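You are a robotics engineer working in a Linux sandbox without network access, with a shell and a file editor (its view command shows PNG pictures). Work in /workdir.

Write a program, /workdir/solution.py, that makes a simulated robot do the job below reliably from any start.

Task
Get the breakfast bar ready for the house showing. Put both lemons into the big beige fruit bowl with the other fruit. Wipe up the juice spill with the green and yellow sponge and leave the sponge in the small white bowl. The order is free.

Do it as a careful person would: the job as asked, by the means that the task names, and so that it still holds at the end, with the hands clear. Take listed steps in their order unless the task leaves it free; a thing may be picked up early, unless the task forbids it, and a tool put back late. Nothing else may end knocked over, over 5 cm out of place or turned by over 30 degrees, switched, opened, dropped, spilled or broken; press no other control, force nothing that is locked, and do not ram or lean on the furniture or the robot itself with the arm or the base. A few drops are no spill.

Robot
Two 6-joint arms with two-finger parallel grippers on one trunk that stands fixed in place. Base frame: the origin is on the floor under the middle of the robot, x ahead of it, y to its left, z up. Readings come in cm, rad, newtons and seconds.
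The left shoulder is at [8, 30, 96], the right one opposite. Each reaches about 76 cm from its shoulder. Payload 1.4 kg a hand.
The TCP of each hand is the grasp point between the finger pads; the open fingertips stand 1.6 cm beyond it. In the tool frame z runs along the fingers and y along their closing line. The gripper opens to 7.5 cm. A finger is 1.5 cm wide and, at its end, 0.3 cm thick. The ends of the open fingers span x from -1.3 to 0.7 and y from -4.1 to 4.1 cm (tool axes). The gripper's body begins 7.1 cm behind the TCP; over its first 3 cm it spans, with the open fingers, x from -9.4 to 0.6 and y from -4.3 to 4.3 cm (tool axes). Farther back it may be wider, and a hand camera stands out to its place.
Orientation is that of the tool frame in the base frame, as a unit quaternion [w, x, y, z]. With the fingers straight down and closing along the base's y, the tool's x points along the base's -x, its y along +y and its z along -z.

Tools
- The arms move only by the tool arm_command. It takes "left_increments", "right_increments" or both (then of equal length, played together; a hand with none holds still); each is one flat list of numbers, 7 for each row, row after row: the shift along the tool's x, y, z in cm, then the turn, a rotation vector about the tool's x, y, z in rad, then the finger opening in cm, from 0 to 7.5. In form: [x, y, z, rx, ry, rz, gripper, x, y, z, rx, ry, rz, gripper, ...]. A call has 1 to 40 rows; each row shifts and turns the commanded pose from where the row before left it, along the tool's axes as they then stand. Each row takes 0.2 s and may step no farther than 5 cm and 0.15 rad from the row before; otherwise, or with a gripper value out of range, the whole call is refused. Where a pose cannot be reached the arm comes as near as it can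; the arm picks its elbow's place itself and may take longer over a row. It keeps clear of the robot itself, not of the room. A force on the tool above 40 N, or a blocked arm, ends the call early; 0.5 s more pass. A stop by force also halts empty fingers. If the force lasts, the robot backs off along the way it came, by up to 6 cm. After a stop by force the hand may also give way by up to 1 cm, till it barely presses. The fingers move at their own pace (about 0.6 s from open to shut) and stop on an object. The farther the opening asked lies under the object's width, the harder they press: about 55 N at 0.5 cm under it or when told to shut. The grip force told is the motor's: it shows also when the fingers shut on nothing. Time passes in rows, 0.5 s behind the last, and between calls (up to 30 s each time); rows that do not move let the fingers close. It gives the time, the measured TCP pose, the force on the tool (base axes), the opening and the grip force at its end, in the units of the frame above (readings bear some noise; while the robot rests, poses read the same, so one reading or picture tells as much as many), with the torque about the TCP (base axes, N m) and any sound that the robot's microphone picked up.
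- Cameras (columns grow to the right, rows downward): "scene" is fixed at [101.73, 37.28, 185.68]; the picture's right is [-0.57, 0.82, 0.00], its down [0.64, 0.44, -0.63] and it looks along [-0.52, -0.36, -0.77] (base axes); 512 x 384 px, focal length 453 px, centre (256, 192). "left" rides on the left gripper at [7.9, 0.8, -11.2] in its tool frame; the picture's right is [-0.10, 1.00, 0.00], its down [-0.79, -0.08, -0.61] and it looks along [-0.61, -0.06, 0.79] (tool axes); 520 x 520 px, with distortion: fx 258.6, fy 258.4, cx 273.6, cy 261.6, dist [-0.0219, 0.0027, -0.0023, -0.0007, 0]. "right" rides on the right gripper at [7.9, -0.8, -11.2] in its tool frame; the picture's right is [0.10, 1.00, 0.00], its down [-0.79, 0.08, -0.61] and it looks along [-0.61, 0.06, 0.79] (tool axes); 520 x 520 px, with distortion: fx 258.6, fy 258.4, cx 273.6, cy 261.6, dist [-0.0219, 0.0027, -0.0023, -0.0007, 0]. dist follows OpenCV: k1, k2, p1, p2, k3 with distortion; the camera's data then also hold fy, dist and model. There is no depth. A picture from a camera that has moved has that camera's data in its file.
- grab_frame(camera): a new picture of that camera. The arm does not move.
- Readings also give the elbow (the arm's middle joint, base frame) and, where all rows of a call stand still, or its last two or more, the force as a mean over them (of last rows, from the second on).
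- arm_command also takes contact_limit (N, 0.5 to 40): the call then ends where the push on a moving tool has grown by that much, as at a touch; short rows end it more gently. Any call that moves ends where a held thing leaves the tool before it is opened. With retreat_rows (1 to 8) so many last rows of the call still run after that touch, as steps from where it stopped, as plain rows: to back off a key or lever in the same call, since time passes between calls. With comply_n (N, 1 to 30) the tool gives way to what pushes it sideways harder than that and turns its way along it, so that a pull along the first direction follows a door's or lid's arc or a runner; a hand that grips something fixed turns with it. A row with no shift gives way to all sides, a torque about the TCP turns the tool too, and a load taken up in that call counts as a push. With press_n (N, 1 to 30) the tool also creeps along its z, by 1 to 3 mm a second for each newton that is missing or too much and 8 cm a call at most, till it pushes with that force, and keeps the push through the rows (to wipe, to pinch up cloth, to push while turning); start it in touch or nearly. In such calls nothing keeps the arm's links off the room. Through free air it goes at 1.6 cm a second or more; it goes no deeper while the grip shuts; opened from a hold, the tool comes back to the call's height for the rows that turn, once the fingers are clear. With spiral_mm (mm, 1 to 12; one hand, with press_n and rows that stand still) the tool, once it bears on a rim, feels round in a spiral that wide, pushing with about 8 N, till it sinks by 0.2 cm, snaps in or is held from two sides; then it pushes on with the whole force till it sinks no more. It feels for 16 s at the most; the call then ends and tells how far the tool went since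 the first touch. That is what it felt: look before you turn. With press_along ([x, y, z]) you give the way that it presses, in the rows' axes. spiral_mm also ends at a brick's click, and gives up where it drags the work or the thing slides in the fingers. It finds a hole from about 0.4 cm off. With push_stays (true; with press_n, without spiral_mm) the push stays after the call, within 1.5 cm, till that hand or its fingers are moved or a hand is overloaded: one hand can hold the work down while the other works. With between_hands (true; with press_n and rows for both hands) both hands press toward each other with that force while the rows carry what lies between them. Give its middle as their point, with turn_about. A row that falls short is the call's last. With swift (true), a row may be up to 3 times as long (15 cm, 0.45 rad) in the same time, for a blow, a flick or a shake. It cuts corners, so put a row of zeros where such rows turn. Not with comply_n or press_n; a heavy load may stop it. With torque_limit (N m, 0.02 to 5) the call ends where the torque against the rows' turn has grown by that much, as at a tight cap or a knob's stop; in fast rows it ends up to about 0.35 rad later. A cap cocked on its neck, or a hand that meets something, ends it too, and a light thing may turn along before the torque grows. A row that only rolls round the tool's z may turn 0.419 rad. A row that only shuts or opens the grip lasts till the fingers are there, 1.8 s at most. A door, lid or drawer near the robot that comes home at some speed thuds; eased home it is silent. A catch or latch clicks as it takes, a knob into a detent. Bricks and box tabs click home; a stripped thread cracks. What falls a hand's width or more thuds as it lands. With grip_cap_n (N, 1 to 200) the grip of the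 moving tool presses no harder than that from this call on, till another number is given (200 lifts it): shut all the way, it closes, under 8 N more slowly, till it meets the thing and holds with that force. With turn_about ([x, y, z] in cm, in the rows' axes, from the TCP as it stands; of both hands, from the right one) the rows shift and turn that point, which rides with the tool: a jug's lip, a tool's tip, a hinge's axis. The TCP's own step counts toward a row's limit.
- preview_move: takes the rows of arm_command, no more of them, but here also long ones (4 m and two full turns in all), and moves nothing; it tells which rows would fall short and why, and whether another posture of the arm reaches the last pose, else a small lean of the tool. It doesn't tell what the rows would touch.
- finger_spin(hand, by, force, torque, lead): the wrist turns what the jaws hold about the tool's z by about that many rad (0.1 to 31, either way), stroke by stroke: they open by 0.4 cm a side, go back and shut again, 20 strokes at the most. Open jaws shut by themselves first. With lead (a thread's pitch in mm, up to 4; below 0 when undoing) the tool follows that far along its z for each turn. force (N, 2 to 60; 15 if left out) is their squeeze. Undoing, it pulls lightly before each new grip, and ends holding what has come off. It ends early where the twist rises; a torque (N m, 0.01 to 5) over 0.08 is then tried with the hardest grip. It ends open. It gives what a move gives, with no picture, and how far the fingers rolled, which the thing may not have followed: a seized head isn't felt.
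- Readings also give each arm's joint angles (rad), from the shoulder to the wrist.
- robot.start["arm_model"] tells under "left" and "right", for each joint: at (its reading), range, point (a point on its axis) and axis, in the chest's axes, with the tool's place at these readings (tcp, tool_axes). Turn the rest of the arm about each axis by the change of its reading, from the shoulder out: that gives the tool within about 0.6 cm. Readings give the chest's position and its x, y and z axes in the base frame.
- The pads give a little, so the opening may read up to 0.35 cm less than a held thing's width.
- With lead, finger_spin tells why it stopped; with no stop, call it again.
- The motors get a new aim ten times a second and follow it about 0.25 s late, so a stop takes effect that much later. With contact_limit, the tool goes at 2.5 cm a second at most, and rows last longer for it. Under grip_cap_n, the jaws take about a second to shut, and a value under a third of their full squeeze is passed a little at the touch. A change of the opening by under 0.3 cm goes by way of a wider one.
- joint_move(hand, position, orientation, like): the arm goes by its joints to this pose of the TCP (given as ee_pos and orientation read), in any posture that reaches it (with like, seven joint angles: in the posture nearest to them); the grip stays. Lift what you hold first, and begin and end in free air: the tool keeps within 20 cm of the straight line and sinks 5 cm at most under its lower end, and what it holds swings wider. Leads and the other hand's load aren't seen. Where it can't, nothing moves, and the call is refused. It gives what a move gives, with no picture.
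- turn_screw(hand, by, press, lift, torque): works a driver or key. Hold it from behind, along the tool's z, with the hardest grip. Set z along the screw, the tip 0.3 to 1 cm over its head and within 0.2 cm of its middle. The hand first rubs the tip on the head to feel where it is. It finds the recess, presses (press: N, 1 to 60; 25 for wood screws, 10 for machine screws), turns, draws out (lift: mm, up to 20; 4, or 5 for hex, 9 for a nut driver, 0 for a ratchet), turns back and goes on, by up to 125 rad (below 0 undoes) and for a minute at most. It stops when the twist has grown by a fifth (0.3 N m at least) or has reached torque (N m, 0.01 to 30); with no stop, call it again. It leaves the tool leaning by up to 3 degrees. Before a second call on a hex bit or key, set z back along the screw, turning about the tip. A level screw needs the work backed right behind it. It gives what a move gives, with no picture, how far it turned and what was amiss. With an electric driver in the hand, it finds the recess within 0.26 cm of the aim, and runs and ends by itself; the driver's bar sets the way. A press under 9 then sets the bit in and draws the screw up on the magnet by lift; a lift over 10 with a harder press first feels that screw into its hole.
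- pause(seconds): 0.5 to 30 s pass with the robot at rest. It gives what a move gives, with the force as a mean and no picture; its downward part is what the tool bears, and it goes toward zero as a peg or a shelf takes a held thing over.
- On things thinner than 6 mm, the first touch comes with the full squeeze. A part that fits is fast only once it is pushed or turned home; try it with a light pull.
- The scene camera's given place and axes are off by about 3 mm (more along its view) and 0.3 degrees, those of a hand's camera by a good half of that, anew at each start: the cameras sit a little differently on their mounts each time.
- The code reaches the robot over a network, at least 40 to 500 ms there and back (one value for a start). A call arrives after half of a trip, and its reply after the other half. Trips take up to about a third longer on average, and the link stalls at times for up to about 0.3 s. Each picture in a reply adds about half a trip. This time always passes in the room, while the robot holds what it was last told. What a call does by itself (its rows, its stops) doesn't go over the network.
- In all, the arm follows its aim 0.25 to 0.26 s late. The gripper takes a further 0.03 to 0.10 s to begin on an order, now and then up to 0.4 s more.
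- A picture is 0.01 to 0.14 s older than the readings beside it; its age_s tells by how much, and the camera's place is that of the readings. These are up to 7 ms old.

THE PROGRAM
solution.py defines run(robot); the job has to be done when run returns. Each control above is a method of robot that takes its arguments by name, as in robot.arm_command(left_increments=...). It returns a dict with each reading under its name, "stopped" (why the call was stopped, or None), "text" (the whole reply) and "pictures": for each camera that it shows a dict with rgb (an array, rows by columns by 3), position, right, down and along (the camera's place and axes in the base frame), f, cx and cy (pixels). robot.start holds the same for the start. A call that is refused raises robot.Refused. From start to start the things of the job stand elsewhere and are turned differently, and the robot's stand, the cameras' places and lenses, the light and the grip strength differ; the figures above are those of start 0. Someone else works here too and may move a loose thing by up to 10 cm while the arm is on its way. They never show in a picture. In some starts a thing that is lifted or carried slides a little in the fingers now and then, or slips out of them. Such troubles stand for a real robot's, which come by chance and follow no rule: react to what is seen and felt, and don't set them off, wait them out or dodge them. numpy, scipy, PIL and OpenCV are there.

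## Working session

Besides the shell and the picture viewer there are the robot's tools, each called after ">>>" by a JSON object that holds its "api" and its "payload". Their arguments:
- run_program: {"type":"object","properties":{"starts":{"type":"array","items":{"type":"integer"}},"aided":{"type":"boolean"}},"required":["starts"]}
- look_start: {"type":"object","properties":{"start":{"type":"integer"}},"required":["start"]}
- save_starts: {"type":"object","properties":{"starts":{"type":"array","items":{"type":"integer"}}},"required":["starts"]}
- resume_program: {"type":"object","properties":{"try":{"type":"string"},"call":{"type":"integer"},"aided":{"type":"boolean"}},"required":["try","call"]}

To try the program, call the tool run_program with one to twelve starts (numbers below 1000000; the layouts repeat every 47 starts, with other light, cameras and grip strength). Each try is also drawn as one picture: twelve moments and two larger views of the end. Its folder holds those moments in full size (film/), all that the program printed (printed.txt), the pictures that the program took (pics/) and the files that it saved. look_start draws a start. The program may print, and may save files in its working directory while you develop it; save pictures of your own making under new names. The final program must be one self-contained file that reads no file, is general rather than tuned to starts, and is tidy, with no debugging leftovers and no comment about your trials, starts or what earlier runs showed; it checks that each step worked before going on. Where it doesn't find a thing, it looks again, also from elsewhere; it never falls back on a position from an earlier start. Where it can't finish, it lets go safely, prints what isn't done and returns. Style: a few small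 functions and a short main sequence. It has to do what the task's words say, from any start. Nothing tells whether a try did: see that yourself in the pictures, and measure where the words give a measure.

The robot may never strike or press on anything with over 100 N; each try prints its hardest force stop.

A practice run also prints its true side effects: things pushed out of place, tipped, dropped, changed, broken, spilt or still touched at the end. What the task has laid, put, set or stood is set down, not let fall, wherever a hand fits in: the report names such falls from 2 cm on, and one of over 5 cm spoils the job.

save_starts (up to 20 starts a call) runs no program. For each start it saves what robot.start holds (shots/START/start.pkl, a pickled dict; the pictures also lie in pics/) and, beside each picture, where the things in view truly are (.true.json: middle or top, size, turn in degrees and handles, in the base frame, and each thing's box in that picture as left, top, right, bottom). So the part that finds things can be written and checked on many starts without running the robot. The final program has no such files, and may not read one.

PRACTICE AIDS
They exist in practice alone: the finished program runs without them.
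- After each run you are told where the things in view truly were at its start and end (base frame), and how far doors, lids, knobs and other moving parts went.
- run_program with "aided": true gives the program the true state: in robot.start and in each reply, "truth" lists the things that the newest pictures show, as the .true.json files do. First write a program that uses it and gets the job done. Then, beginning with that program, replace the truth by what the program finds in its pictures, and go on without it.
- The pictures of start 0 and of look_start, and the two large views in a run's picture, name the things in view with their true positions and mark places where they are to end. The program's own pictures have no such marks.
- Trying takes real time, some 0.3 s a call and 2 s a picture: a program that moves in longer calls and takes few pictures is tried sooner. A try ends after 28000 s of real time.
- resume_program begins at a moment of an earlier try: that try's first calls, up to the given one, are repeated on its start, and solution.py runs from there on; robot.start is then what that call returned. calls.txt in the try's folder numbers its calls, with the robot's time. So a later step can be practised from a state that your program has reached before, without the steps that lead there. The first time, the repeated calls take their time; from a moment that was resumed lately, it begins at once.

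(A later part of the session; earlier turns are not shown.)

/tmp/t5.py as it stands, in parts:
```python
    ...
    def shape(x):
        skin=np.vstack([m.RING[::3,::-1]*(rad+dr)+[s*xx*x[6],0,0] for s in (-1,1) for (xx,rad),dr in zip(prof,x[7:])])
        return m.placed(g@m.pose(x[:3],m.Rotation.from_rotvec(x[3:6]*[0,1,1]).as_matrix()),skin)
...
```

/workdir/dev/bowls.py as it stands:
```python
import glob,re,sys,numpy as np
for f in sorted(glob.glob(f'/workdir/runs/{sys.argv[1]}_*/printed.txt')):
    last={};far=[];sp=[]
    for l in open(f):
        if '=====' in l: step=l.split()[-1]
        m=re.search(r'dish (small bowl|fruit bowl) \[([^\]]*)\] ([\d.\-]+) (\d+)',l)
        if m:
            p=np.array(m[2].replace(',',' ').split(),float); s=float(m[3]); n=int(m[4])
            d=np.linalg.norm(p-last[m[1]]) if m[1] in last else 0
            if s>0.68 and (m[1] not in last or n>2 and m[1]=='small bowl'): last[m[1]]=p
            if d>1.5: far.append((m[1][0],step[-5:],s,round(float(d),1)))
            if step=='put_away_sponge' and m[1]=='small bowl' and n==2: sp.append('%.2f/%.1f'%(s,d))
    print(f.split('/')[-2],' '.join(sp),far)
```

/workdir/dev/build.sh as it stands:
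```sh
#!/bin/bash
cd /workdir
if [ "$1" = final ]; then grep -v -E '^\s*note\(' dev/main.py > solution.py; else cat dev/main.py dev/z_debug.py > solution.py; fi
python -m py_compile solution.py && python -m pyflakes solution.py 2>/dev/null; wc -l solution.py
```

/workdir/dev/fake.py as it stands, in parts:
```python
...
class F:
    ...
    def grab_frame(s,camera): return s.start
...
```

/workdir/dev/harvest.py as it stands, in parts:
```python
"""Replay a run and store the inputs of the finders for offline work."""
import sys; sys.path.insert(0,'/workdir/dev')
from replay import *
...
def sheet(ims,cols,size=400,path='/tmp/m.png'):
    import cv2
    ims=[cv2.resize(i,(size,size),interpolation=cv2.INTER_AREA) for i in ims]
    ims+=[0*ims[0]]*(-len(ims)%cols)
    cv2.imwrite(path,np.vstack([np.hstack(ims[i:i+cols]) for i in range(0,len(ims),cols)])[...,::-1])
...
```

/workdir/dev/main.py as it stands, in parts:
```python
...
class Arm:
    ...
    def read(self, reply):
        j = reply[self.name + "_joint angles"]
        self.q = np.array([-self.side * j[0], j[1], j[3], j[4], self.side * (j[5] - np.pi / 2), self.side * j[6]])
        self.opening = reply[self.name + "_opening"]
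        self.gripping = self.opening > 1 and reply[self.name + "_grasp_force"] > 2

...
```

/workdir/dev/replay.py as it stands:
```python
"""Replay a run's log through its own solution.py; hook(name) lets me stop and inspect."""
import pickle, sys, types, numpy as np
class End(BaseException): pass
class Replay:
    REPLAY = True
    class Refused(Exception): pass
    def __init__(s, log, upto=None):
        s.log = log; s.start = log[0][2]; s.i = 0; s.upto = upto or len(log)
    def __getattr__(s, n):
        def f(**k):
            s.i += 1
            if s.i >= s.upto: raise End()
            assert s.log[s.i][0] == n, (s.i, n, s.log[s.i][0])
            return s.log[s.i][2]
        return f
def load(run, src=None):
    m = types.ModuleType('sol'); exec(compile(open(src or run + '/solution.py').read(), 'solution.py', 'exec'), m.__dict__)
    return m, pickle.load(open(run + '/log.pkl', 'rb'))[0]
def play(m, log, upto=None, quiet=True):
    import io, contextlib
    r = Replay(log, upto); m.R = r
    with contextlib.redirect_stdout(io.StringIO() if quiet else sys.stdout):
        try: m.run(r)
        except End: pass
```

>>> {"api": "run_program", "payload": {"starts": [466992,154772,167144,146836,629911,35917,762503,610887,357641,36158,135088,195335]}}

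```text
start 466992: the program ran to its end; ended at 453 s after 260 calls; force stops 0; side effects: none; picture: runs/043_start466992/film.png
truly, at the start (base frame, cm): lemon middle [55.2, 33.7, 96.2], turned 63.0 degrees; fruit bowl middle [67.0, 1.0, 100.5], turned 90.0 degrees; lemon middle [64.5, 31.8, 95.8], turned 140.0 degrees; sponge middle [48.1, -26.6, 94.1]; cereal bowl middle [54.6, -41.9, 95.9], turned -106.0 degrees; side plate middle [61.0, 31.0, 93.5], turned 90.0 degrees; orange middle [59.2, -5.5, 101.8], turned 22.0 degrees; orange middle [62.8, 10.1, 101.6], turned -53.0 degrees; apple middle [59.3, 3.7, 100.0], turned -152.0 degrees; orange middle [65.9, 5.4, 97.7], turned 90.0 degrees; orange middle [63.5, -1.5, 97.5], turned 132.0 degrees
truly, at the end (base frame, cm): lemon middle [56.7, 8.6, 104.2], turned 50.0 degrees; fruit bowl middle [67.0, 1.0, 100.5], turned 90.0 degrees; lemon middle [55.0, -0.4, 102.9], turned 129.0 degrees; sponge middle [54.7, -42.0, 96.5]; cereal bowl middle [54.6, -41.9, 95.9], turned -106.0 degrees; side plate middle [61.0, 31.0, 93.5], turned 90.0 degrees; orange middle [59.3, -5.6, 101.7], turned 21.0 degrees; orange middle [63.0, 10.2, 101.6], turned -50.0 degrees

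start 154772: the program ran to its end; ended at 474 s after 256 calls; force stops 0; side effects: none; picture: runs/043_start154772/film.png
truly, at the start (base frame, cm): lemon middle [55.2, 33.7, 96.2], turned 63.0 degrees; fruit bowl middle [67.0, 1.0, 100.5], turned 90.0 degrees; lemon middle [64.5, 31.8, 95.8], turned 140.0 degrees; sponge middle [55.9, -25.3, 94.1]; cereal bowl middle [57.1, -43.1, 95.9], turned 53.0 degrees; side plate middle [61.0, 31.0, 93.5], turned 90.0 degrees; orange middle [59.2, -5.5, 101.8], turned 22.0 degrees; orange middle [63.5, -1.5, 97.5], turned 132.0 degrees
truly, at the end (base frame, cm): lemon middle [56.6, 8.2, 104.7], turned 56.0 degrees; fruit bowl middle [67.0, 1.0, 100.5], turned 90.0 degrees; lemon middle [54.9, -0.5, 103.5], turned 111.0 degrees; sponge middle [57.2, -43.0, 96.5]; cereal bowl middle [57.1, -43.1, 95.9], turned 53.0 degrees; side plate middle [61.0, 31.0, 93.5], turned 90.0 degrees; orange middle [62.9, 10.1, 101.6], turned -53.0 degrees; orange middle [59.2, -5.6, 101.8], turned 21.0 degrees; apple middle [59.3, 3.7, 100.0], turned -152.0 degrees

start 167144: the program ran to its end; ended at 488 s after 269 calls; force stops 0; side effects: none; picture: runs/043_start167144/film.png
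truly, at the start (base frame, cm): lemon middle [45.2, 43.7, 96.2], turned 63.0 degrees; fruit bowl middle [57.0, 11.0, 100.5], turned 90.0 degrees; lemon middle [54.5, 41.8, 95.8], turned 140.0 degrees; sponge middle [41.0, -13.4, 94.1]; cereal bowl middle [59.0, -33.6, 95.9], turned -47.0 degrees; side plate middle [51.0, 41.0, 93.5], turned 90.0 degrees; orange middle [52.8, 20.1, 101.6], turned -53.0 degrees; apple middle [49.3, 13.7, 100.0], turned -152.0 degrees
truly, at the end (base frame, cm): lemon middle [46.5, 18.4, 104.2], turned 24.0 degrees; fruit bowl middle [57.0, 11.0, 100.5], turned 90.0 degrees; lemon middle [44.9, 9.6, 103.0], turned 131.0 degrees; sponge middle [59.2, -33.5, 96.5]; cereal bowl middle [59.0, -33.6, 95.9], turned -47.0 degrees; side plate middle [51.0, 41.0, 93.5], turned 90.0 degrees; orange middle [52.9, 20.2, 101.6], turned -52.0 degrees; apple middle [49.4, 13.8, 100.0], turned -152.0 degrees; orange middle [56.0, 15.4, 97.7], turned 90.0 degrees; orange middle [49.2, 4.4, 101.8], turned 21.0 degrees; orange middle [53.5, 8.5, 97.5], turned 132.0 degrees; apple middle [63.0, 16.3, 99.4], turned -50.0 degrees; orange middle [60.8, 9.4, 97.6], turned 167.0 degrees

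start 146836: the program ran to its end; ended at 501 s after 252 calls; force stops 0; side effects: none; picture: runs/043_start146836/film.png
truly, at the start (base frame, cm): lemon middle [45.2, 33.7, 96.2], turned 63.0 degrees; fruit bowl middle [57.0, 1.0, 100.5], turned 90.0 degrees; lemon middle [54.5, 31.8, 95.8], turned 140.0 degrees; sponge middle [37.0, -23.9, 94.1]; cereal bowl middle [49.7, -51.8, 95.9], turned -141.0 degrees; side plate middle [51.0, 31.0, 93.5], turned 90.0 degrees
truly, at the end (base frame, cm): lemon middle [46.6, 8.5, 103.9], turned 45.0 degrees; fruit bowl middle [57.0, 1.0, 100.5], turned 91.0 degrees; lemon middle [45.0, -0.1, 102.8], turned 133.0 degrees; sponge middle [49.8, -51.8, 96.5]; cereal bowl middle [49.7, -51.8, 95.9], turned -141.0 degrees; side plate middle [51.0, 31.0, 93.5], turned 90.0 degrees; orange middle [53.2, 10.3, 101.6], turned -48.0 degrees; orange middle [49.2, -5.5, 101.7], turned 22.0 degrees; apple middle [49.6, 3.9, 99.9], turned -156.0 degrees; orange middle [56.0, 5.4, 97.7], turned 87.0 degrees; apple middle [58.0, -6.9, 99.6], turned -100.0 degrees

start 629911: the program ran to its end; ended at 548 s after 271 calls; force stops 0; side effects: none; picture: runs/043_start629911/film.png
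truly, at the start (base frame, cm): lemon middle [45.2, 43.7, 96.2], turned 63.0 degrees; fruit bowl middle [57.0, 11.0, 100.5], turned 90.0 degrees; lemon middle [54.5, 41.8, 95.8], turned 140.0 degrees; sponge middle [41.0, -15.1, 94.1]; cereal bowl middle [49.1, -39.8, 95.9], turned -154.0 degrees; side plate middle [51.0, 41.0, 93.5], turned 90.0 degrees; orange middle [52.8, 20.1, 101.6], turned -53.0 degrees; apple middle [49.3, 13.7, 100.0], turned -152.0 degrees
truly, at the end (base frame, cm): lemon middle [46.5, 18.4, 104.1], turned 20.0 degrees; fruit bowl middle [57.0, 11.0, 100.5], turned 90.0 degrees; lemon middle [44.9, 9.6, 103.1], turned 133.0 degrees; sponge middle [49.2, -39.9, 96.5]; cereal bowl middle [49.1, -39.8, 95.9], turned -154.0 degrees; side plate middle [51.0, 41.0, 93.5], turned 90.0 degrees; orange middle [53.0, 20.2, 101.6], turned -52.0 degrees; apple middle [49.4, 13.8, 100.0], turned -152.0 degrees; orange middle [56.0, 15.4, 97.7], turned 90.0 degrees; orange middle [49.2, 4.5, 101.8], turned 21.0 degrees; orange middle [53.5, 8.5, 97.5], turned 132.0 degrees; apple middle [63.0, 16.3, 99.4], turned -50.0 degrees; orange middle [60.8, 9.4, 97.6], turned 167.0 degrees

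start 35917: the program ran to its end; ended at 440 s after 259 calls; force stops 0; side effects: none; picture: runs/043_start35917/film.png
truly, at the start (base frame, cm): lemon middle [50.2, 33.7, 96.2], turned 63.0 degrees; fruit bowl middle [62.0, 1.0, 100.5], turned 90.0 degrees; lemon middle [59.5, 31.8, 95.8], turned 140.0 degrees; sponge middle [48.9, -25.3, 94.1]; cereal bowl middle [47.9, -48.3, 95.9], turned 119.0 degrees; side plate middle [56.0, 31.0, 93.5], turned 90.0 degrees; orange middle [54.2, -5.5, 101.8], turned 22.0 degrees; orange middle [58.5, -1.5, 97.5], turned 132.0 degrees; apple middle [62.9, -6.9, 99.6], turned -100.0 degrees; apple middle [54.3, 3.7, 100.0], turned -152.0 degrees; orange middle [60.9, 5.4, 97.7], turned 90.0 degrees; orange middle [65.8, -0.6, 97.6], turned 167.0 degrees
truly, at the end (base frame, cm): lemon middle [51.9, 8.7, 103.9], turned 47.0 degrees; fruit bowl middle [62.0, 1.0, 100.5], turned 90.0 degrees; lemon middle [50.2, -0.1, 102.6], turned 127.0 degrees; sponge middle [47.8, -48.6, 96.6]; cereal bowl middle [47.9, -48.3, 95.9], turned 119.0 degrees; side plate middle [56.0, 31.0, 93.5], turned 90.0 degrees; orange middle [58.6, 10.3, 101.6], turned -48.0 degrees; orange middle [54.2, -5.5, 101.7], turned 21.0 degrees; apple middle [54.8, 4.0, 99.8], turned -154.0 degrees

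start 762503: the program ran to its end; ended at 447 s after 249 calls; force stops 0; side effects: none; picture: runs/043_start762503/film.png
truly, at the start (base frame, cm): lemon middle [45.2, 33.7, 96.2], turned 63.0 degrees; fruit bowl middle [57.0, 1.0, 100.5], turned 90.0 degrees; lemon middle [54.5, 31.8, 95.8], turned 140.0 degrees; sponge middle [37.3, -23.2, 94.1]; cereal bowl middle [53.7, -47.3, 95.9], turned -103.0 degrees; side plate middle [51.0, 31.0, 93.5], turned 90.0 degrees
truly, at the end (base frame, cm): lemon middle [46.6, 8.6, 104.3], turned 51.0 degrees; fruit bowl middle [57.0, 1.0, 100.5], turned 90.0 degrees; lemon middle [45.0, -0.4, 102.9], turned 130.0 degrees; sponge middle [53.7, -47.4, 96.5]; cereal bowl middle [53.7, -47.3, 95.9], turned -103.0 degrees; side plate middle [51.0, 31.0, 93.5], turned 90.0 degrees; orange middle [53.1, 10.2, 101.6], turned -50.0 degrees; orange middle [49.2, -5.6, 101.8], turned 21.0 degrees; apple middle [49.4, 3.8, 100.0], turned -153.0 degrees; apple middle [57.9, -6.9, 99.6], turned -101.0 degrees; orange middle [56.0, 5.4, 97.7], turned 89.0 degrees; orange middle [53.5, -1.5, 97.5], turned 132.0 degrees

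start 610887: the program ran to its end; ended at 499 s after 250 calls; force stops 0; side effects: none; picture: runs/043_start610887/film.png
truly, at the start (base frame, cm): lemon middle [45.2, 43.7, 96.2], turned 63.0 degrees; fruit bowl middle [57.0, 11.0, 100.5], turned 90.0 degrees; lemon middle [54.5, 41.8, 95.8], turned 140.0 degrees; sponge middle [43.0, -13.0, 94.1]; cereal bowl middle [52.7, -39.4, 95.9], turned -131.0 degrees; side plate middle [51.0, 41.0, 93.5], turned 90.0 degrees; orange middle [52.8, 20.1, 101.6], turned -53.0 degrees; apple middle [49.3, 13.7, 100.0], turned -152.0 degrees
truly, at the end (base frame, cm): lemon middle [46.7, 18.7, 104.1], turned 23.0 degrees; fruit bowl middle [57.0, 11.0, 100.5], turned 90.0 degrees; lemon middle [45.0, 9.7, 102.9], turned 130.0 degrees; sponge middle [52.8, -39.5, 96.5]; cereal bowl middle [52.7, -39.4, 95.9], turned -131.0 degrees; side plate middle [51.0, 41.0, 93.5], turned 90.0 degrees; orange middle [53.1, 20.3, 101.6], turned -49.0 degrees; apple middle [49.4, 13.8, 100.0], turned -153.0 degrees; orange middle [56.0, 15.4, 97.7], turned 89.0 degrees; orange middle [49.2, 4.5, 101.8], turned 22.0 degrees; orange middle [53.5, 8.5, 97.5], turned 132.0 degrees; apple middle [63.0, 16.3, 99.4], turned -50.0 degrees; orange middle [60.8, 9.4, 97.6], turned 166.0 degrees

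start 357641: the program ran to its end; ended at 543 s after 265 calls; force stops 0; side effects: none; picture: runs/043_start357641/film.png
truly, at the start (base frame, cm): lemon middle [45.2, 33.7, 96.2], turned 63.0 degrees; fruit bowl middle [57.0, 1.0, 100.5], turned 90.0 degrees; lemon middle [54.5, 31.8, 95.8], turned 140.0 degrees; sponge middle [35.8, -22.8, 94.1]; cereal bowl middle [46.7, -45.1, 95.9], turned 124.0 degrees; side plate middle [51.0, 31.0, 93.5], turned 90.0 degrees; orange middle [52.8, 10.1, 101.6], turned -53.0 degrees
truly, at the end (base frame, cm): lemon middle [46.6, 8.5, 104.2], turned 39.0 degrees; fruit bowl middle [57.0, 1.0, 100.5], turned 90.0 degrees; lemon middle [44.9, -0.1, 103.0], turned 134.0 degrees; sponge middle [46.8, -45.1, 96.5]; cereal bowl middle [46.7, -45.1, 95.9], turned 124.0 degrees; side plate middle [51.0, 31.0, 93.5], turned 90.0 degrees; orange middle [53.0, 10.2, 101.6], turned -50.0 degrees; orange middle [49.1, -5.5, 101.7], turned 22.0 degrees; apple middle [49.5, 3.8, 100.0], turned -152.0 degrees; apple middle [57.9, -6.9, 99.6], turned -100.0 degrees; orange middle [56.0, 5.4, 97.7], turned 89.0 degrees; orange middle [53.5, -1.5, 97.5], turned 131.0 degrees

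start 36158: the program ran to its end; ended at 502 s after 250 calls; force stops 0; side effects: none; picture: runs/043_start36158/film.png
truly, at the start (base frame, cm): lemon middle [45.2, 33.7, 96.2], turned 63.0 degrees; fruit bowl middle [57.0, 1.0, 100.5], turned 90.0 degrees; lemon middle [54.5, 31.8, 95.8], turned 140.0 degrees; sponge middle [40.8, -24.9, 94.1]; cereal bowl middle [54.3, -41.3, 95.9], turned -69.0 degrees; side plate middle [51.0, 31.0, 93.5], turned 90.0 degrees; orange middle [52.8, 10.1, 101.6], turned -53.0 degrees
truly, at the end (base frame, cm): lemon middle [46.5, 8.4, 104.2], turned 41.0 degrees; fruit bowl middle [57.0, 1.0, 100.5], turned 90.0 degrees; lemon middle [45.0, -0.4, 102.9], turned 131.0 degrees; sponge middle [54.4, -41.5, 96.5]; cereal bowl middle [54.3, -41.3, 95.9], turned -69.0 degrees; side plate middle [51.0, 31.0, 93.5], turned 90.0 degrees; orange middle [53.0, 10.2, 101.6], turned -50.0 degrees; orange middle [49.2, -5.6, 101.8], turned 21.0 degrees; apple middle [49.4, 3.8, 100.0], turned -153.0 degrees; apple middle [58.0, -6.9, 99.6], turned -100.0 degrees; orange middle [55.9, 5.4, 97.7], turned 90.0 degrees; orange middle [53.5, -1.6, 97.5], turned 132.0 degrees

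start 135088: the program ran to its end; ended at 465 s after 248 calls; force stops 0; side effects: none; picture: runs/043_start135088/film.png
truly, at the start (base frame, cm): lemon middle [45.2, 53.7, 96.2], turned 63.0 degrees; fruit bowl middle [57.0, 21.0, 100.5], turned 90.0 degrees; lemon middle [54.5, 51.8, 95.8], turned 140.0 degrees; sponge middle [45.2, -6.9, 94.1]; cereal bowl middle [53.8, -30.0, 95.9], turned 133.0 degrees; side plate middle [51.0, 51.0, 93.5], turned 90.0 degrees; orange middle [52.8, 30.1, 101.6], turned -53.0 degrees; apple middle [49.3, 23.7, 100.0], turned -152.0 degrees; orange middle [55.9, 25.4, 97.7], turned 90.0 degrees
truly, at the end (base frame, cm): lemon middle [56.5, 21.2, 102.5], turned 84.0 degrees; fruit bowl middle [57.0, 21.0, 100.5], turned 90.0 degrees; lemon middle [44.9, 19.7, 103.1], turned 131.0 degrees; sponge middle [53.8, -30.2, 96.5]; cereal bowl middle [53.8, -30.0, 95.9], turned 133.0 degrees; orange middle [52.8, 30.2, 101.6], turned -52.0 degrees; apple middle [49.3, 23.8, 100.0], turned -152.0 degrees; orange middle [49.2, 14.5, 101.7], turned 23.0 degrees; orange middle [55.9, 25.4, 97.7], turned 90.0 degrees; side plate middle [51.0, 51.0, 93.5], turned 90.0 degrees; orange middle [53.5, 18.5, 97.5], turned 132.0 degrees; apple middle [62.9, 26.4, 99.4], turned -50.0 degrees; orange middle [60.8, 19.4, 97.6], turned 167.0 degrees; apple middle [58.0, 13.1, 99.6], turned -100.0 degrees

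start 195335: the program ran to its end; ended at 464 s after 259 calls; force stops 0; side effects: none; picture: runs/043_start195335/film.png
truly, at the start (base frame, cm): lemon middle [60.2, 33.7, 96.2], turned 63.0 degrees; fruit bowl middle [72.0, 1.0, 100.5], turned 90.0 degrees; lemon middle [69.5, 31.8, 95.8], turned 140.0 degrees; sponge middle [53.9, -23.4, 94.1]; cereal bowl middle [61.8, -46.7, 95.9], turned 113.0 degrees; orange middle [64.2, -5.5, 101.8], turned 22.0 degrees; orange middle [68.5, -1.5, 97.5], turned 132.0 degrees; side plate middle [66.0, 31.0, 93.5], turned 90.0 degrees; apple middle [72.9, -6.9, 99.6], turned -100.0 degrees; apple middle [64.3, 3.7, 100.0], turned -152.0 degrees
truly, at the end (base frame, cm): lemon middle [61.6, 8.5, 104.2], turned 54.0 degrees; fruit bowl middle [72.0, 1.0, 100.5], turned 90.0 degrees; lemon middle [60.7, -0.1, 103.5], turned 43.0 degrees; sponge middle [62.1, -46.8, 96.6]; cereal bowl middle [61.8, -46.7, 95.9], turned 113.0 degrees; side plate middle [66.0, 31.0, 93.5], turned 90.0 degrees
```

```bash
cd /workdir; for d in runs/043_*; do echo $d $(grep -E "Trouble|NOT DONE|left over" $d/printed.txt | tr '\n' ';'); done; python dev/bowls.py 043 | sed 's/ [0-9.]*\/[0-9.]*//g' | grep -v '\[\]'
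```

```text
runs/043_start135088 left over 0 33 0;
runs/043_start146836 left over 0 8 0;
runs/043_start154772 left over 0 2 0;
runs/043_start167144 left over 0 1 1; left over 0 1 0;
runs/043_start195335 left over 0 0 0;
runs/043_start357641 left over 0 0 0;
runs/043_start35917 left over 0 0 0;
runs/043_start36158 left over 0 1 0;
runs/043_start466992 left over 0 1 0;
runs/043_start610887 left over 0 9 0;
runs/043_start629911 left over 0 7 6; left over 0 0 0;
runs/043_start762503 left over 0 2 0;
043_start135088 [('s', 'spill', 0.62, 1.8)]
```

```bash
cd /workdir; cp dev/main.py dev/old/main_043.py; dev/build.sh final; grep -n -i -E "note\(|pickle|open\(|truth|debug|trial|start [0-9]|traceback|sleep|imwrite" solution.py; grep -n "print(" solution.py; awk 'length>130' solution.py | wc -l; python - <<'EOF'
import ast,re
s=open('/workdir/solution.py').read(); t=ast.parse(s)
for n in ast.walk(t):
    if isinstance(n,ast.FunctionDef):
        if len(re.findall(r'\b'+n.name+r'\b',s))<2: print('unused',n.name)
        if n.end_lineno-n.lineno>26: print('long',n.name,n.end_lineno-n.lineno)
        st={x.id for x in ast.walk(n) if isinstance(x,ast.Name) and isinstance(x.ctx,ast.Store)}; ld={x.id for x in ast.walk(n) if isinstance(x,ast.Name) and isinstance(x.ctx,ast.Load)}
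        if st-ld-{'_'}: print('unused var',n.name,st-ld)
for c in re.findall(r'^([A-Z_]+) =',s,re.M):
    if len(re.findall(r'\b'+c+r'\b',s))<2: print('unused',c)
EOF
```

```text
1172 solution.py
492:        """Go to a pose by the best of many trial paths: short, clear of everything, a load over the counter."""
1155:            print("Trouble:", trouble)
1172:        print("Done:" if done else "NOT DONE:", part)
0
long fit_outline 31
unused run
```

```bash
cd /workdir; sed -i 's/many trial paths/many candidate paths/' dev/main.py; dev/build.sh final; md5sum solution.py
```

```text
1172 solution.py
137da7f7c069396750c6d3a4aa7751c4  solution.py
```

>>> {"api": "run_program", "payload": {"starts": [31,32,33,34,35,36,37,38,39,40,41,42]}}

```text
start 31: the program ran to its end; ended at 522 s after 310 calls; force stops 0; side effects: none; picture: runs/044_start31/film.png
truly, at the start (base frame, cm): lemon middle [55.2, 38.7, 96.2], turned 63.0 degrees; fruit bowl middle [67.0, 6.0, 100.5], turned 90.0 degrees; lemon middle [64.5, 36.8, 95.8], turned 140.0 degrees; sponge middle [55.7, -18.6, 94.1]; cereal bowl middle [55.6, -33.8, 95.9], turned 175.0 degrees; side plate middle [61.0, 36.0, 93.5], turned 90.0 degrees; orange middle [59.2, -0.5, 101.8], turned 22.0 degrees
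truly, at the end (base frame, cm): lemon middle [56.5, 13.4, 104.2], turned 37.0 degrees; fruit bowl middle [67.0, 6.0, 100.5], turned 90.0 degrees; lemon middle [55.0, 4.5, 102.9], turned 130.0 degrees; sponge middle [55.8, -33.5, 96.6]; cereal bowl middle [55.6, -33.8, 95.9], turned 175.0 degrees; side plate middle [61.0, 36.0, 93.5], turned 90.0 degrees; orange middle [63.0, 15.2, 101.6], turned -52.0 degrees; apple middle [59.4, 8.8, 100.0], turned -151.0 degrees
Done: both lemons in the fruit bowl
Done: spill wiped up
Done: sponge in the small bowl
Done: hands clear

start 32: the program ran to its end; ended at 422 s after 266 calls; force stops 0; side effects: fruit bowl was pushed out of place; picture: runs/044_start32/film.png
truly, at the start (base frame, cm): lemon middle [55.2, 38.7, 96.2], turned 63.0 degrees; fruit bowl middle [67.0, 6.0, 100.5], turned 90.0 degrees; lemon middle [64.5, 36.8, 95.8], turned 140.0 degrees; sponge middle [52.4, -19.4, 94.1]; cereal bowl middle [50.7, -41.9, 95.9], turned 9.0 degrees; side plate middle [61.0, 36.0, 93.5], turned 90.0 degrees; orange middle [59.2, -0.5, 101.8], turned 22.0 degrees
truly, at the end (base frame, cm): lemon middle [51.1, 16.5, 102.8], turned 46.0 degrees; fruit bowl middle [60.3, 8.5, 100.5], turned 88.0 degrees; lemon middle [50.9, 5.2, 100.7], turned 108.0 degrees; sponge middle [50.7, -41.8, 96.5]; cereal bowl middle [50.7, -41.9, 95.9], turned 9.0 degrees; orange middle [57.9, 17.7, 101.2], turned -57.0 degrees; side plate middle [61.0, 36.0, 93.5], turned 90.0 degrees; apple middle [53.5, 11.2, 99.5], turned -151.0 degrees; orange middle [60.1, 12.3, 97.5], turned 83.0 degrees; orange middle [57.5, 5.5, 97.4], turned 134.0 degrees; orange middle [55.1, 0.1, 101.5], turned 37.0 degrees
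Done: both lemons in the fruit bowl
Done: spill wiped up
Done: sponge in the small bowl
Done: hands clear

start 33: the program ran to its end; ended at 616 s after 346 calls; force stops 0; side effects: none; picture: runs/044_start33/film.png
truly, at the start (base frame, cm): lemon middle [55.2, 33.7, 96.2], turned 63.0 degrees; fruit bowl middle [67.0, 1.0, 100.5], turned 90.0 degrees; lemon middle [64.5, 31.8, 95.8], turned 140.0 degrees; sponge middle [53.0, -23.0, 94.1]; cereal bowl middle [52.3, -44.5, 95.9], turned 168.0 degrees; side plate middle [61.0, 31.0, 93.5], turned 90.0 degrees; orange middle [59.2, -5.5, 101.8], turned 22.0 degrees; orange middle [62.8, 10.1, 101.6], turned -53.0 degrees; apple middle [59.3, 3.7, 100.0], turned -152.0 degrees; orange middle [65.9, 5.4, 97.7], turned 90.0 degrees; orange middle [63.5, -1.5, 97.5], turned 132.0 degrees
truly, at the end (base frame, cm): lemon middle [56.4, 8.0, 104.6], turned 71.0 degrees; fruit bowl middle [67.0, 1.0, 100.5], turned 90.0 degrees; lemon middle [64.5, 31.8, 95.8], turned 138.0 degrees; sponge middle [52.5, -44.3, 96.6]; cereal bowl middle [52.3, -44.5, 95.9], turned 168.0 degrees; side plate middle [61.0, 31.0, 93.5], turned 90.0 degrees; orange middle [59.2, -5.5, 101.8], turned 22.0 degrees; orange middle [62.9, 10.1, 101.6], turned -52.0 degrees
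Trouble: there is no room in the fruit bowl
Trouble: there is no room in the fruit bowl
Trouble: there is no room in the fruit bowl
Trouble: there is no room in the fruit bowl
Trouble: there is no room in the fruit bowl
Trouble: there is no room in the fruit bowl
Trouble: there is no room in the fruit bowl
Trouble: there is no room in the fruit bowl
Trouble: there is no room in the fruit bowl
Trouble: there is no room in the fruit bowl
Trouble: there is no room in the fruit bowl
NOT DONE: both lemons in the fruit bowl
Done: spill wiped up
Done: sponge in the small bowl
Done: hands clear

start 34: the program ran to its end; ended at 544 s after 301 calls; force stops 0; side effects: none; picture: runs/044_start34/film.png
truly, at the start (base frame, cm): lemon middle [55.2, 38.7, 96.2], turned 63.0 degrees; fruit bowl middle [67.0, 6.0, 100.5], turned 90.0 degrees; lemon middle [64.5, 36.8, 95.8], turned 140.0 degrees; sponge middle [55.1, -19.4, 94.1]; cereal bowl middle [50.4, -43.6, 95.9], turned -33.0 degrees; side plate middle [61.0, 36.0, 93.5], turned 90.0 degrees; orange middle [59.2, -0.5, 101.8], turned 22.0 degrees
truly, at the end (base frame, cm): lemon middle [56.6, 13.4, 104.1], turned 49.0 degrees; fruit bowl middle [67.0, 6.0, 100.5], turned 90.0 degrees; lemon middle [55.0, 4.6, 102.9], turned 130.0 degrees; sponge middle [50.5, -43.7, 96.5]; cereal bowl middle [50.4, -43.6, 95.9], turned -33.0 degrees; side plate middle [61.0, 36.0, 93.5], turned 90.0 degrees; orange middle [63.1, 15.3, 101.6], turned -50.0 degrees; apple middle [59.4, 8.8, 100.0], turned -152.0 degrees
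Trouble: the sponge slipped out of the fingers
Done: both lemons in the fruit bowl
Done: spill wiped up
Done: sponge in the small bowl
Done: hands clear

start 35: the program ran to its end; ended at 412 s after 245 calls; force stops 0; side effects: none; picture: runs/044_start35/film.png
truly, at the start (base frame, cm): lemon middle [45.2, 43.7, 96.2], turned 63.0 degrees; fruit bowl middle [57.0, 11.0, 100.5], turned 90.0 degrees; lemon middle [54.5, 41.8, 95.8], turned 140.0 degrees; sponge middle [35.8, -16.6, 94.1]; cereal bowl middle [55.8, -37.1, 95.9], turned 179.0 degrees; side plate middle [51.0, 41.0, 93.5], turned 90.0 degrees; orange middle [52.8, 20.1, 101.6], turned -53.0 degrees; apple middle [49.3, 13.7, 100.0], turned -152.0 degrees
truly, at the end (base frame, cm): lemon middle [46.5, 18.3, 104.3], turned 35.0 degrees; fruit bowl middle [57.0, 11.0, 100.5], turned 90.0 degrees; lemon middle [44.9, 9.6, 103.0], turned 130.0 degrees; sponge middle [56.0, -37.2, 96.5]; cereal bowl middle [55.8, -37.1, 95.9], turned 179.0 degrees; side plate middle [51.0, 41.0, 93.5], turned 90.0 degrees; orange middle [53.0, 20.2, 101.6], turned -51.0 degrees; apple middle [49.4, 13.8, 100.0], turned -153.0 degrees; orange middle [56.0, 15.4, 97.7], turned 90.0 degrees; orange middle [49.2, 4.4, 101.8], turned 21.0 degrees; orange middle [53.5, 8.5, 97.5], turned 132.0 degrees; apple middle [63.0, 16.3, 99.4], turned -50.0 degrees; orange middle [60.8, 9.4, 97.6], turned 167.0 degrees; apple middle [57.9, 3.1, 99.6], turned -100.0 degrees
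Done: both lemons in the fruit bowl
Done: spill wiped up
Done: sponge in the small bowl
Done: hands clear

start 36: the program ran to its end; ended at 424 s after 257 calls; force stops 0; side effects: none; picture: runs/044_start36/film.png
truly, at the start (base frame, cm): lemon middle [55.2, 33.7, 96.2], turned 63.0 degrees; fruit bowl middle [67.0, 1.0, 100.5], turned 90.0 degrees; lemon middle [64.5, 31.8, 95.8], turned 140.0 degrees; sponge middle [48.3, -34.9, 94.1]; cereal bowl middle [65.8, -41.0, 95.9], turned -5.0 degrees; side plate middle [61.0, 31.0, 93.5], turned 90.0 degrees; orange middle [59.2, -5.5, 101.8], turned 22.0 degrees; orange middle [62.8, 10.1, 101.6], turned -53.0 degrees; apple middle [59.3, 3.7, 100.0], turned -152.0 degrees; orange middle [65.9, 5.4, 97.7], turned 90.0 degrees
truly, at the end (base frame, cm): lemon middle [56.6, 8.3, 104.5], turned 65.0 degrees; fruit bowl middle [67.0, 1.0, 100.5], turned 90.0 degrees; lemon middle [55.2, -0.4, 103.3], turned 104.0 degrees; sponge middle [65.8, -40.9, 96.6]; cereal bowl middle [65.8, -41.0, 95.9], turned -5.0 degrees; side plate middle [61.0, 31.0, 93.5], turned 90.0 degrees; orange middle [59.2, -5.6, 101.8], turned 21.0 degrees; orange middle [63.0, 10.2, 101.6], turned -50.0 degrees
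Done: both lemons in the fruit bowl
Done: spill wiped up
Done: sponge in the small bowl
Done: hands clear

start 37: the program ran to its end; ended at 419 s after 253 calls; force stops 0; side effects: none; picture: runs/044_start37/film.png
truly, at the start (base frame, cm): lemon middle [45.2, 33.7, 96.2], turned 63.0 degrees; fruit bowl middle [57.0, 1.0, 100.5], turned 90.0 degrees; lemon middle [54.5, 31.8, 95.8], turned 140.0 degrees; sponge middle [37.7, -23.8, 94.1]; cereal bowl middle [44.8, -51.5, 95.9], turned 94.0 degrees; side plate middle [51.0, 31.0, 93.5], turned 90.0 degrees
truly, at the end (base frame, cm): lemon middle [46.5, 8.4, 104.1], turned 35.0 degrees; fruit bowl middle [57.0, 1.0, 100.5], turned 90.0 degrees; lemon middle [45.0, -0.5, 102.8], turned 130.0 degrees; sponge middle [44.7, -51.6, 96.5]; cereal bowl middle [44.8, -51.5, 95.9], turned 94.0 degrees; side plate middle [51.0, 31.0, 93.5], turned 90.0 degrees; orange middle [53.1, 10.2, 101.6], turned -50.0 degrees; orange middle [49.3, -5.7, 101.8], turned 25.0 degrees; apple middle [49.5, 3.8, 100.0], turned -155.0 degrees; apple middle [57.9, -6.9, 99.6], turned -101.0 degrees; orange middle [56.0, 5.4, 97.7], turned 88.0 degrees; orange middle [53.5, -1.6, 97.5], turned 132.0 degrees
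Done: both lemons in the fruit bowl
Done: spill wiped up
Done: sponge in the small bowl
Done: hands clear

start 38: the program ran to its end; ended at 530 s after 251 calls; force stops 0; side effects: none; picture: runs/044_start38/film.png
truly, at the start (base frame, cm): lemon middle [45.2, 43.7, 96.2], turned 63.0 degrees; fruit bowl middle [57.0, 11.0, 100.5], turned 90.0 degrees; lemon middle [54.5, 41.8, 95.8], turned 140.0 degrees; sponge middle [40.8, -13.9, 94.1]; cereal bowl middle [56.5, -36.1, 95.9], turned -16.0 degrees; side plate middle [51.0, 41.0, 93.5], turned 90.0 degrees; orange middle [52.8, 20.1, 101.6], turned -53.0 degrees; apple middle [49.3, 13.7, 100.0], turned -152.0 degrees
truly, at the end (base frame, cm): lemon middle [46.6, 18.6, 104.1], turned 22.0 degrees; fruit bowl middle [57.0, 11.0, 100.5], turned 90.0 degrees; lemon middle [45.0, 9.6, 102.9], turned 131.0 degrees; sponge middle [56.7, -36.2, 96.6]; cereal bowl middle [56.5, -36.1, 95.9], turned -16.0 degrees; side plate middle [51.0, 41.0, 93.5], turned 90.0 degrees; orange middle [53.1, 20.2, 101.6], turned -50.0 degrees; apple middle [49.4, 13.8, 100.0], turned -153.0 degrees; orange middle [56.0, 15.4, 97.7], turned 89.0 degrees; orange middle [49.2, 4.5, 101.7], turned 22.0 degrees; orange middle [53.5, 8.5, 97.5], turned 132.0 degrees; apple middle [63.0, 16.3, 99.4], turned -50.0 degrees; orange middle [60.8, 9.4, 97.6], turned 167.0 degrees
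Done: both lemons in the fruit bowl
Done: spill wiped up
Done: sponge in the small bowl
Done: hands clear

start 39: the program ran to its end; ended at 438 s after 252 calls; force stops 0; side effects: none; picture: runs/044_start39/film.png
truly, at the start (base frame, cm): lemon middle [45.2, 33.7, 96.2], turned 63.0 degrees; fruit bowl middle [57.0, 1.0, 100.5], turned 90.0 degrees; lemon middle [54.5, 31.8, 95.8], turned 140.0 degrees; sponge middle [39.2, -23.2, 94.1]; cereal bowl middle [54.9, -41.5, 95.9], turned 29.0 degrees; side plate middle [51.0, 31.0, 93.5], turned 90.0 degrees; orange middle [52.8, 10.1, 101.6], turned -53.0 degrees
truly, at the end (base frame, cm): lemon middle [46.6, 8.5, 104.1], turned 35.0 degrees; fruit bowl middle [57.0, 1.0, 100.5], turned 90.0 degrees; lemon middle [45.4, -1.0, 102.5], turned 128.0 degrees; sponge middle [55.0, -41.3, 96.6]; cereal bowl middle [54.9, -41.5, 95.9], turned 29.0 degrees; side plate middle [51.0, 31.0, 93.5], turned 90.0 degrees; orange middle [53.1, 10.2, 101.6], turned -50.0 degrees; orange middle [50.0, -6.2, 101.8], turned 28.0 degrees; apple middle [49.5, 3.8, 99.9], turned -155.0 degrees; apple middle [57.9, -7.0, 99.6], turned -101.0 degrees; orange middle [56.0, 5.4, 97.7], turned 88.0 degrees; orange middle [53.5, -1.6, 97.5], turned 132.0 degrees
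Done: both lemons in the fruit bowl
Done: spill wiped up
Done: sponge in the small bowl
Done: hands clear

start 40: the program ran to its end; ended at 459 s after 259 calls; force stops 0; side effects: none; picture: runs/044_start40/film.png
truly, at the start (base frame, cm): lemon middle [55.2, 43.7, 96.2], turned 63.0 degrees; fruit bowl middle [67.0, 11.0, 100.5], turned 90.0 degrees; lemon middle [64.5, 41.8, 95.8], turned 140.0 degrees; sponge middle [54.7, -13.3, 94.1]; cereal bowl middle [55.3, -32.1, 95.9], turned 49.0 degrees; side plate middle [61.0, 41.0, 93.5], turned 90.0 degrees
truly, at the end (base frame, cm): lemon middle [56.7, 18.6, 104.1], turned 43.0 degrees; fruit bowl middle [67.0, 11.0, 100.5], turned 90.0 degrees; lemon middle [55.0, 10.0, 103.1], turned 98.0 degrees; sponge middle [55.3, -31.9, 96.5]; cereal bowl middle [55.3, -32.1, 95.9], turned 48.0 degrees; side plate middle [61.0, 41.0, 93.5], turned 90.0 degrees; orange middle [63.2, 20.3, 101.6], turned -49.0 degrees; apple middle [59.5, 13.9, 100.0], turned -153.0 degrees; orange middle [66.0, 15.4, 97.7], turned 87.0 degrees; orange middle [59.1, 4.5, 101.7], turned 22.0 degrees
Done: both lemons in the fruit bowl
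Done: spill wiped up
Done: sponge in the small bowl
Done: hands clear

start 41: the program ran to its end; ended at 410 s after 257 calls; force stops 0; side effects: none; picture: runs/044_start41/film.png
truly, at the start (base frame, cm): lemon middle [55.2, 38.7, 96.2], turned 63.0 degrees; fruit bowl middle [67.0, 6.0, 100.5], turned 90.0 degrees; lemon middle [64.5, 36.8, 95.8], turned 140.0 degrees; sponge middle [55.7, -19.1, 94.1]; cereal bowl middle [56.4, -43.6, 95.9], turned 3.0 degrees; side plate middle [61.0, 36.0, 93.5], turned 90.0 degrees; orange middle [59.2, -0.5, 101.8], turned 22.0 degrees
truly, at the end (base frame, cm): lemon middle [56.6, 13.4, 104.1], turned 52.0 degrees; fruit bowl middle [67.0, 6.0, 100.5], turned 90.0 degrees; lemon middle [55.1, 4.7, 102.9], turned 124.0 degrees; sponge middle [56.5, -43.7, 96.5]; cereal bowl middle [56.4, -43.6, 95.9], turned 3.0 degrees; side plate middle [61.0, 36.0, 93.5], turned 90.0 degrees; orange middle [63.1, 15.2, 101.6], turned -50.0 degrees; apple middle [59.5, 8.8, 100.0], turned -154.0 degrees
Done: both lemons in the fruit bowl
Done: spill wiped up
Done: sponge in the small bowl
Done: hands clear

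start 42: the program ran to its end; ended at 408 s after 249 calls; force stops 0; side effects: none; picture: runs/044_start42/film.png
truly, at the start (base frame, cm): lemon middle [45.2, 43.7, 96.2], turned 63.0 degrees; fruit bowl middle [57.0, 11.0, 100.5], turned 90.0 degrees; lemon middle [54.5, 41.8, 95.8], turned 140.0 degrees; sponge middle [42.3, -13.2, 94.1]; cereal bowl middle [52.5, -39.6, 95.9], turned 61.0 degrees; side plate middle [51.0, 41.0, 93.5], turned 90.0 degrees; orange middle [52.8, 20.1, 101.6], turned -53.0 degrees; apple middle [49.3, 13.7, 100.0], turned -152.0 degrees
truly, at the end (base frame, cm): lemon middle [57.6, 15.4, 103.6], turned 80.0 degrees; fruit bowl middle [57.0, 11.0, 100.5], turned 90.0 degrees; lemon middle [47.2, 18.0, 104.9], turned 76.0 degrees; sponge middle [52.6, -39.7, 96.5]; cereal bowl middle [52.5, -39.6, 95.9], turned 61.0 degrees; side plate middle [51.0, 41.0, 93.5], turned 90.0 degrees; orange middle [53.0, 20.2, 101.6], turned -52.0 degrees; apple middle [49.4, 13.8, 100.0], turned -153.0 degrees; orange middle [56.0, 15.4, 97.7], turned 90.0 degrees; orange middle [49.1, 4.5, 101.7], turned 22.0 degrees; orange middle [53.5, 8.5, 97.5], turned 132.0 degrees; apple middle [63.0, 16.3, 99.4], turned -50.0 degrees; orange middle [60.8, 9.4, 97.6], turned 167.0 degrees; apple middle [57.9, 3.1, 99.6], turned -100.0 degrees
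Done: both lemons in the fruit bowl
Done: spill wiped up
Done: sponge in the small bowl
Done: hands clear
```

```bash
cd /workdir; cp dev/main.py dev/old/main_044.py; cat > dev/pics.py <<'EOF'
"""pics.py RUN camera from to [cols size]: sheet of a run's saved pictures (works for the final build)."""
import sys; sys.path.insert(0,'/workdir/dev')
from harvest import *
import glob,cv2,os
ims=[]
for f in sorted(glob.glob(f'/workdir/runs/{sys.argv[1]}/pics/*{sys.argv[2]}*.png')):
    n=int(os.path.basename(f)[:3])
    if int(sys.argv[3])<=n<=int(sys.argv[4]):
        p=cv2.imread(f)[...,::-1]; im=np.zeros((520,520,3),np.uint8); im[:p.shape[0],:p.shape[1]]=p
        cv2.putText(im,str(n),(5,30),0,1.1,(0,255,255),2); ims.append(im)
sheet(ims,int(sys.argv[5]) if len(sys.argv)>5 else 6,int(sys.argv[6]) if len(sys.argv)>6 else 300); print(len(ims))
EOF
python dev/pics.py 044_start32 scene 50 200 6 300
```

```text
18
```

View /tmp/m.png

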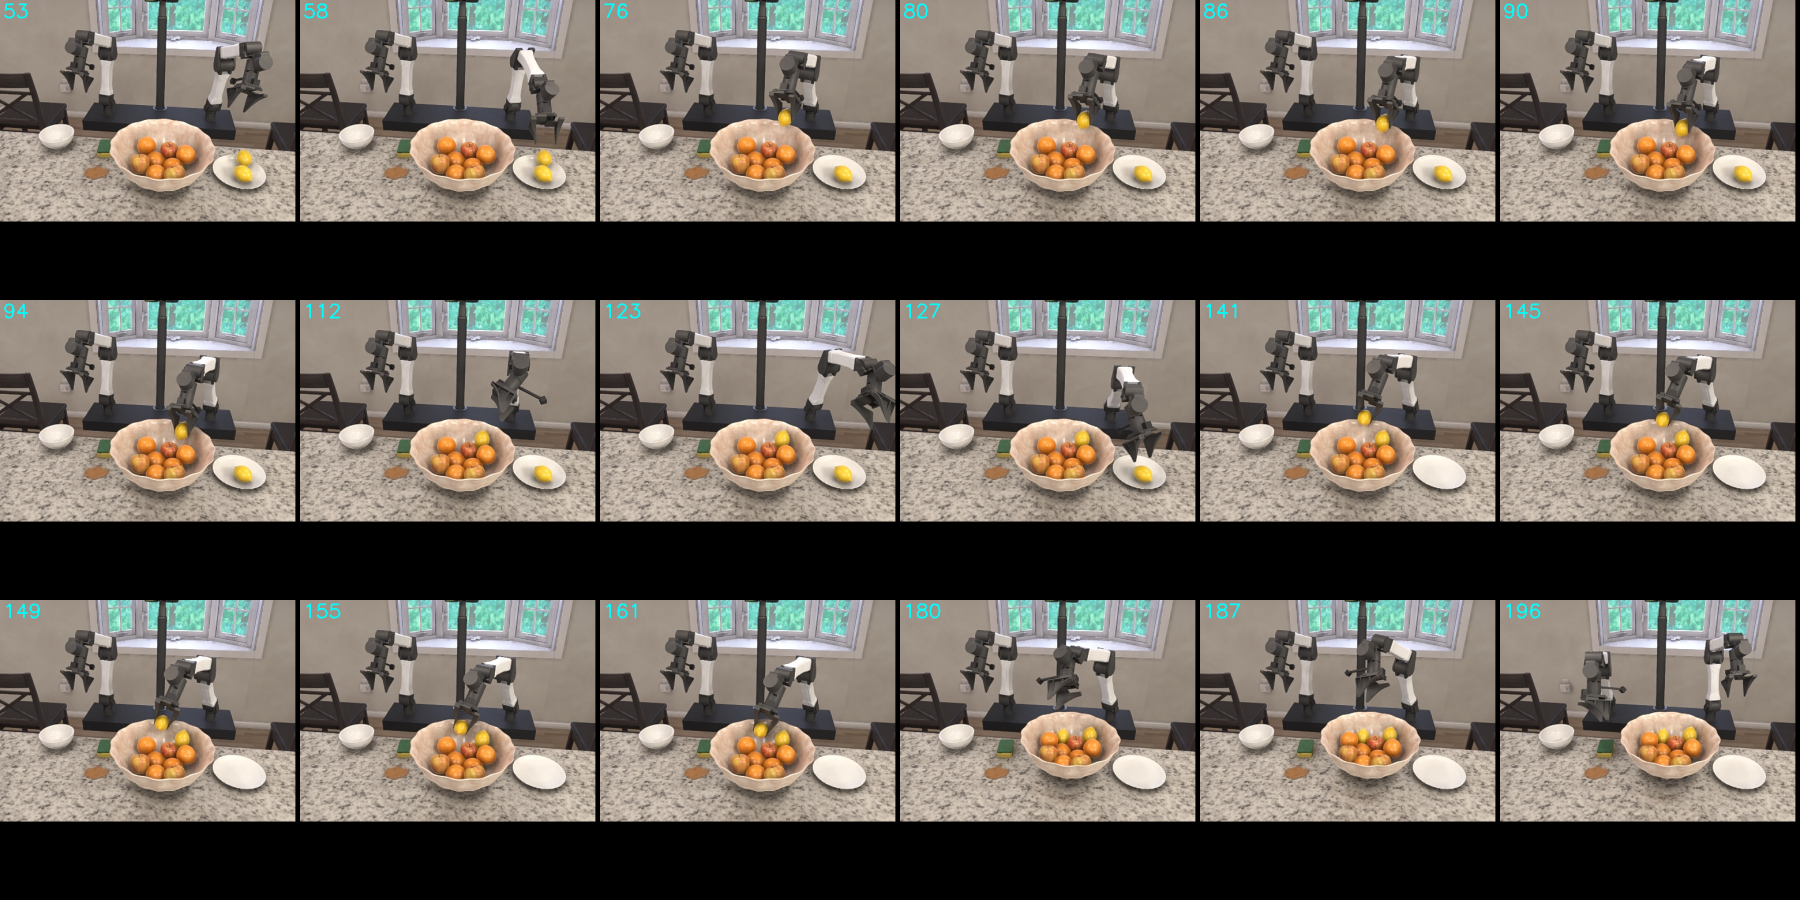

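```bash
cd /workdir; ls runs/044_start32 runs/044_start32/film | tr '\n' ' '; python - <<'EOF'
import glob,os
c=[l.split() for l in open('/workdir/runs/044_start32/calls.txt')]
p=sorted(os.path.basename(f)[:-4] for f in glob.glob('/workdir/runs/044_start32/pics/*.png') if not os.path.basename(f).startswith('000'))
g=[x for x in c if x[-1]=='grab_frame']; print(len(g),len(p))
d={x[0]:n for x,n in zip(g,p)}
i=[k for k,x in enumerate(c) if d.get(x[0])=='161_scene'][0]
print('; '.join(' '.join(x)+' '+d.get(x[0],'') for x in c[i-3:i+20]))
EOF
cat > solution.py <<'EOF'
def run(robot):
    print({k: v for k, v in robot.start.items() if k.startswith("left") and "orient" not in k})
    robot.grab_frame(camera="left")
    r = robot.grab_frame(camera="scene")
    print([t for t in r.get("truth", []) if t["name"] in ("fruit bowl",)])
EOF
```

```text
runs/044_start32: calls.txt film film.png pics printed.txt solution.py  runs/044_start32/film: 00_0s.png 01_36s.png 02_75s.png 03_103s.png 04_143s.png 05_191s.png 06_240s.png 07_301s.png 08_346s.png 09_378s.png 10_392s.png 11_422s.png 89 89
138 204.3 s arm_command ; 139 205.4 s pause ; 140 205.5 s grab_frame 160_left; 141 206.2 s grab_frame 161_scene; 142 208.2 s arm_command ; 143 209.2 s arm_command ; 144 210.2 s arm_command ; 145 211.2 s arm_command ; 146 212.8 s pause ; 147 214.8 s arm_command ; 148 216.8 s arm_command ; 149 218.0 s arm_command ; 150 219.0 s arm_command ; 151 220.5 s pause ; 152 224.4 s arm_command ; 153 225.5 s pause ; 154 225.6 s grab_frame 175_left; 155 228.8 s arm_command ; 156 229.8 s pause ; 157 229.9 s grab_frame 179_left; 158 230.3 s grab_frame 180_scene; 159 233.3 s arm_command ; 160 234.4 s pause 
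```

>>> {"api": "resume_program", "payload": {"try": "044_start32", "call": 144, "aided": true}}

```text
start 32: the program ran to its end; ended at 211 s after 2 calls; force stops 0; side effects: lemon is still touched; fruit bowl is still touched; sponge was laid on the spill, not wiped over it; picture: runs/045_start32/film.png
truly, at the start (base frame, cm): lemon middle [55.2, 38.7, 96.2], turned 63.0 degrees; fruit bowl middle [67.0, 6.0, 100.5], turned 90.0 degrees; lemon middle [64.5, 36.8, 95.8], turned 140.0 degrees; sponge middle [52.4, -19.4, 94.1]; cereal bowl middle [50.7, -41.9, 95.9], turned 9.0 degrees; side plate middle [61.0, 36.0, 93.5], turned 90.0 degrees; orange middle [59.2, -0.5, 101.8], turned 22.0 degrees
truly, at the end (base frame, cm): lemon middle [56.6, 13.5, 104.1], turned 45.0 degrees; fruit bowl middle [67.0, 6.0, 100.5], turned 90.0 degrees; lemon middle [55.2, 4.6, 104.2], turned 114.0 degrees; sponge middle [52.4, -19.4, 94.1]; cereal bowl middle [50.7, -41.9, 95.9], turned 9.0 degrees; orange middle [59.1, -0.5, 101.7], turned 22.0 degrees; apple middle [59.4, 8.8, 100.0], turned -152.0 degrees; orange middle [63.5, 3.5, 97.5], turned 131.0 degrees; orange middle [63.1, 15.2, 101.6], turned -50.0 degrees; orange middle [66.0, 10.4, 97.6], turned 89.0 degrees; apple middle [67.9, -1.9, 99.6], turned -100.0 degrees; orange middle [70.8, 4.4, 97.6], turned 167.0 degrees; apple middle [73.0, 11.3, 99.4], turned -50.0 degrees; side plate middle [61.0, 36.0, 93.5], turned 90.0 degrees
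{'left_ee_pos': [54.98, 4.47, 103.62], 'left_ft_force': [-3.4, 2.4, 0.1], 'left_wrist_torque': [0.21, 0.18, -0.01], 'left_opening': 5.24, 'left_grasp_force': 28.4, 'left_joint angles': [0.44, 0.597, 0.0, 0.983, 0.789, 1.532, 0.382], 'left_elbow': [21.2, 22.8, 117.81], "left joints allow a turn about the tool's z of": [2.443, -1.571]}
[{'name': 'fruit bowl', 'centre': [67.0, 6.0, 100.5], 'size': [37.2, 36.3, 16.1], 'yaw': 90.0, 'tilt': 0, 'foot_top_z': [92.5, 108.6]}]
```

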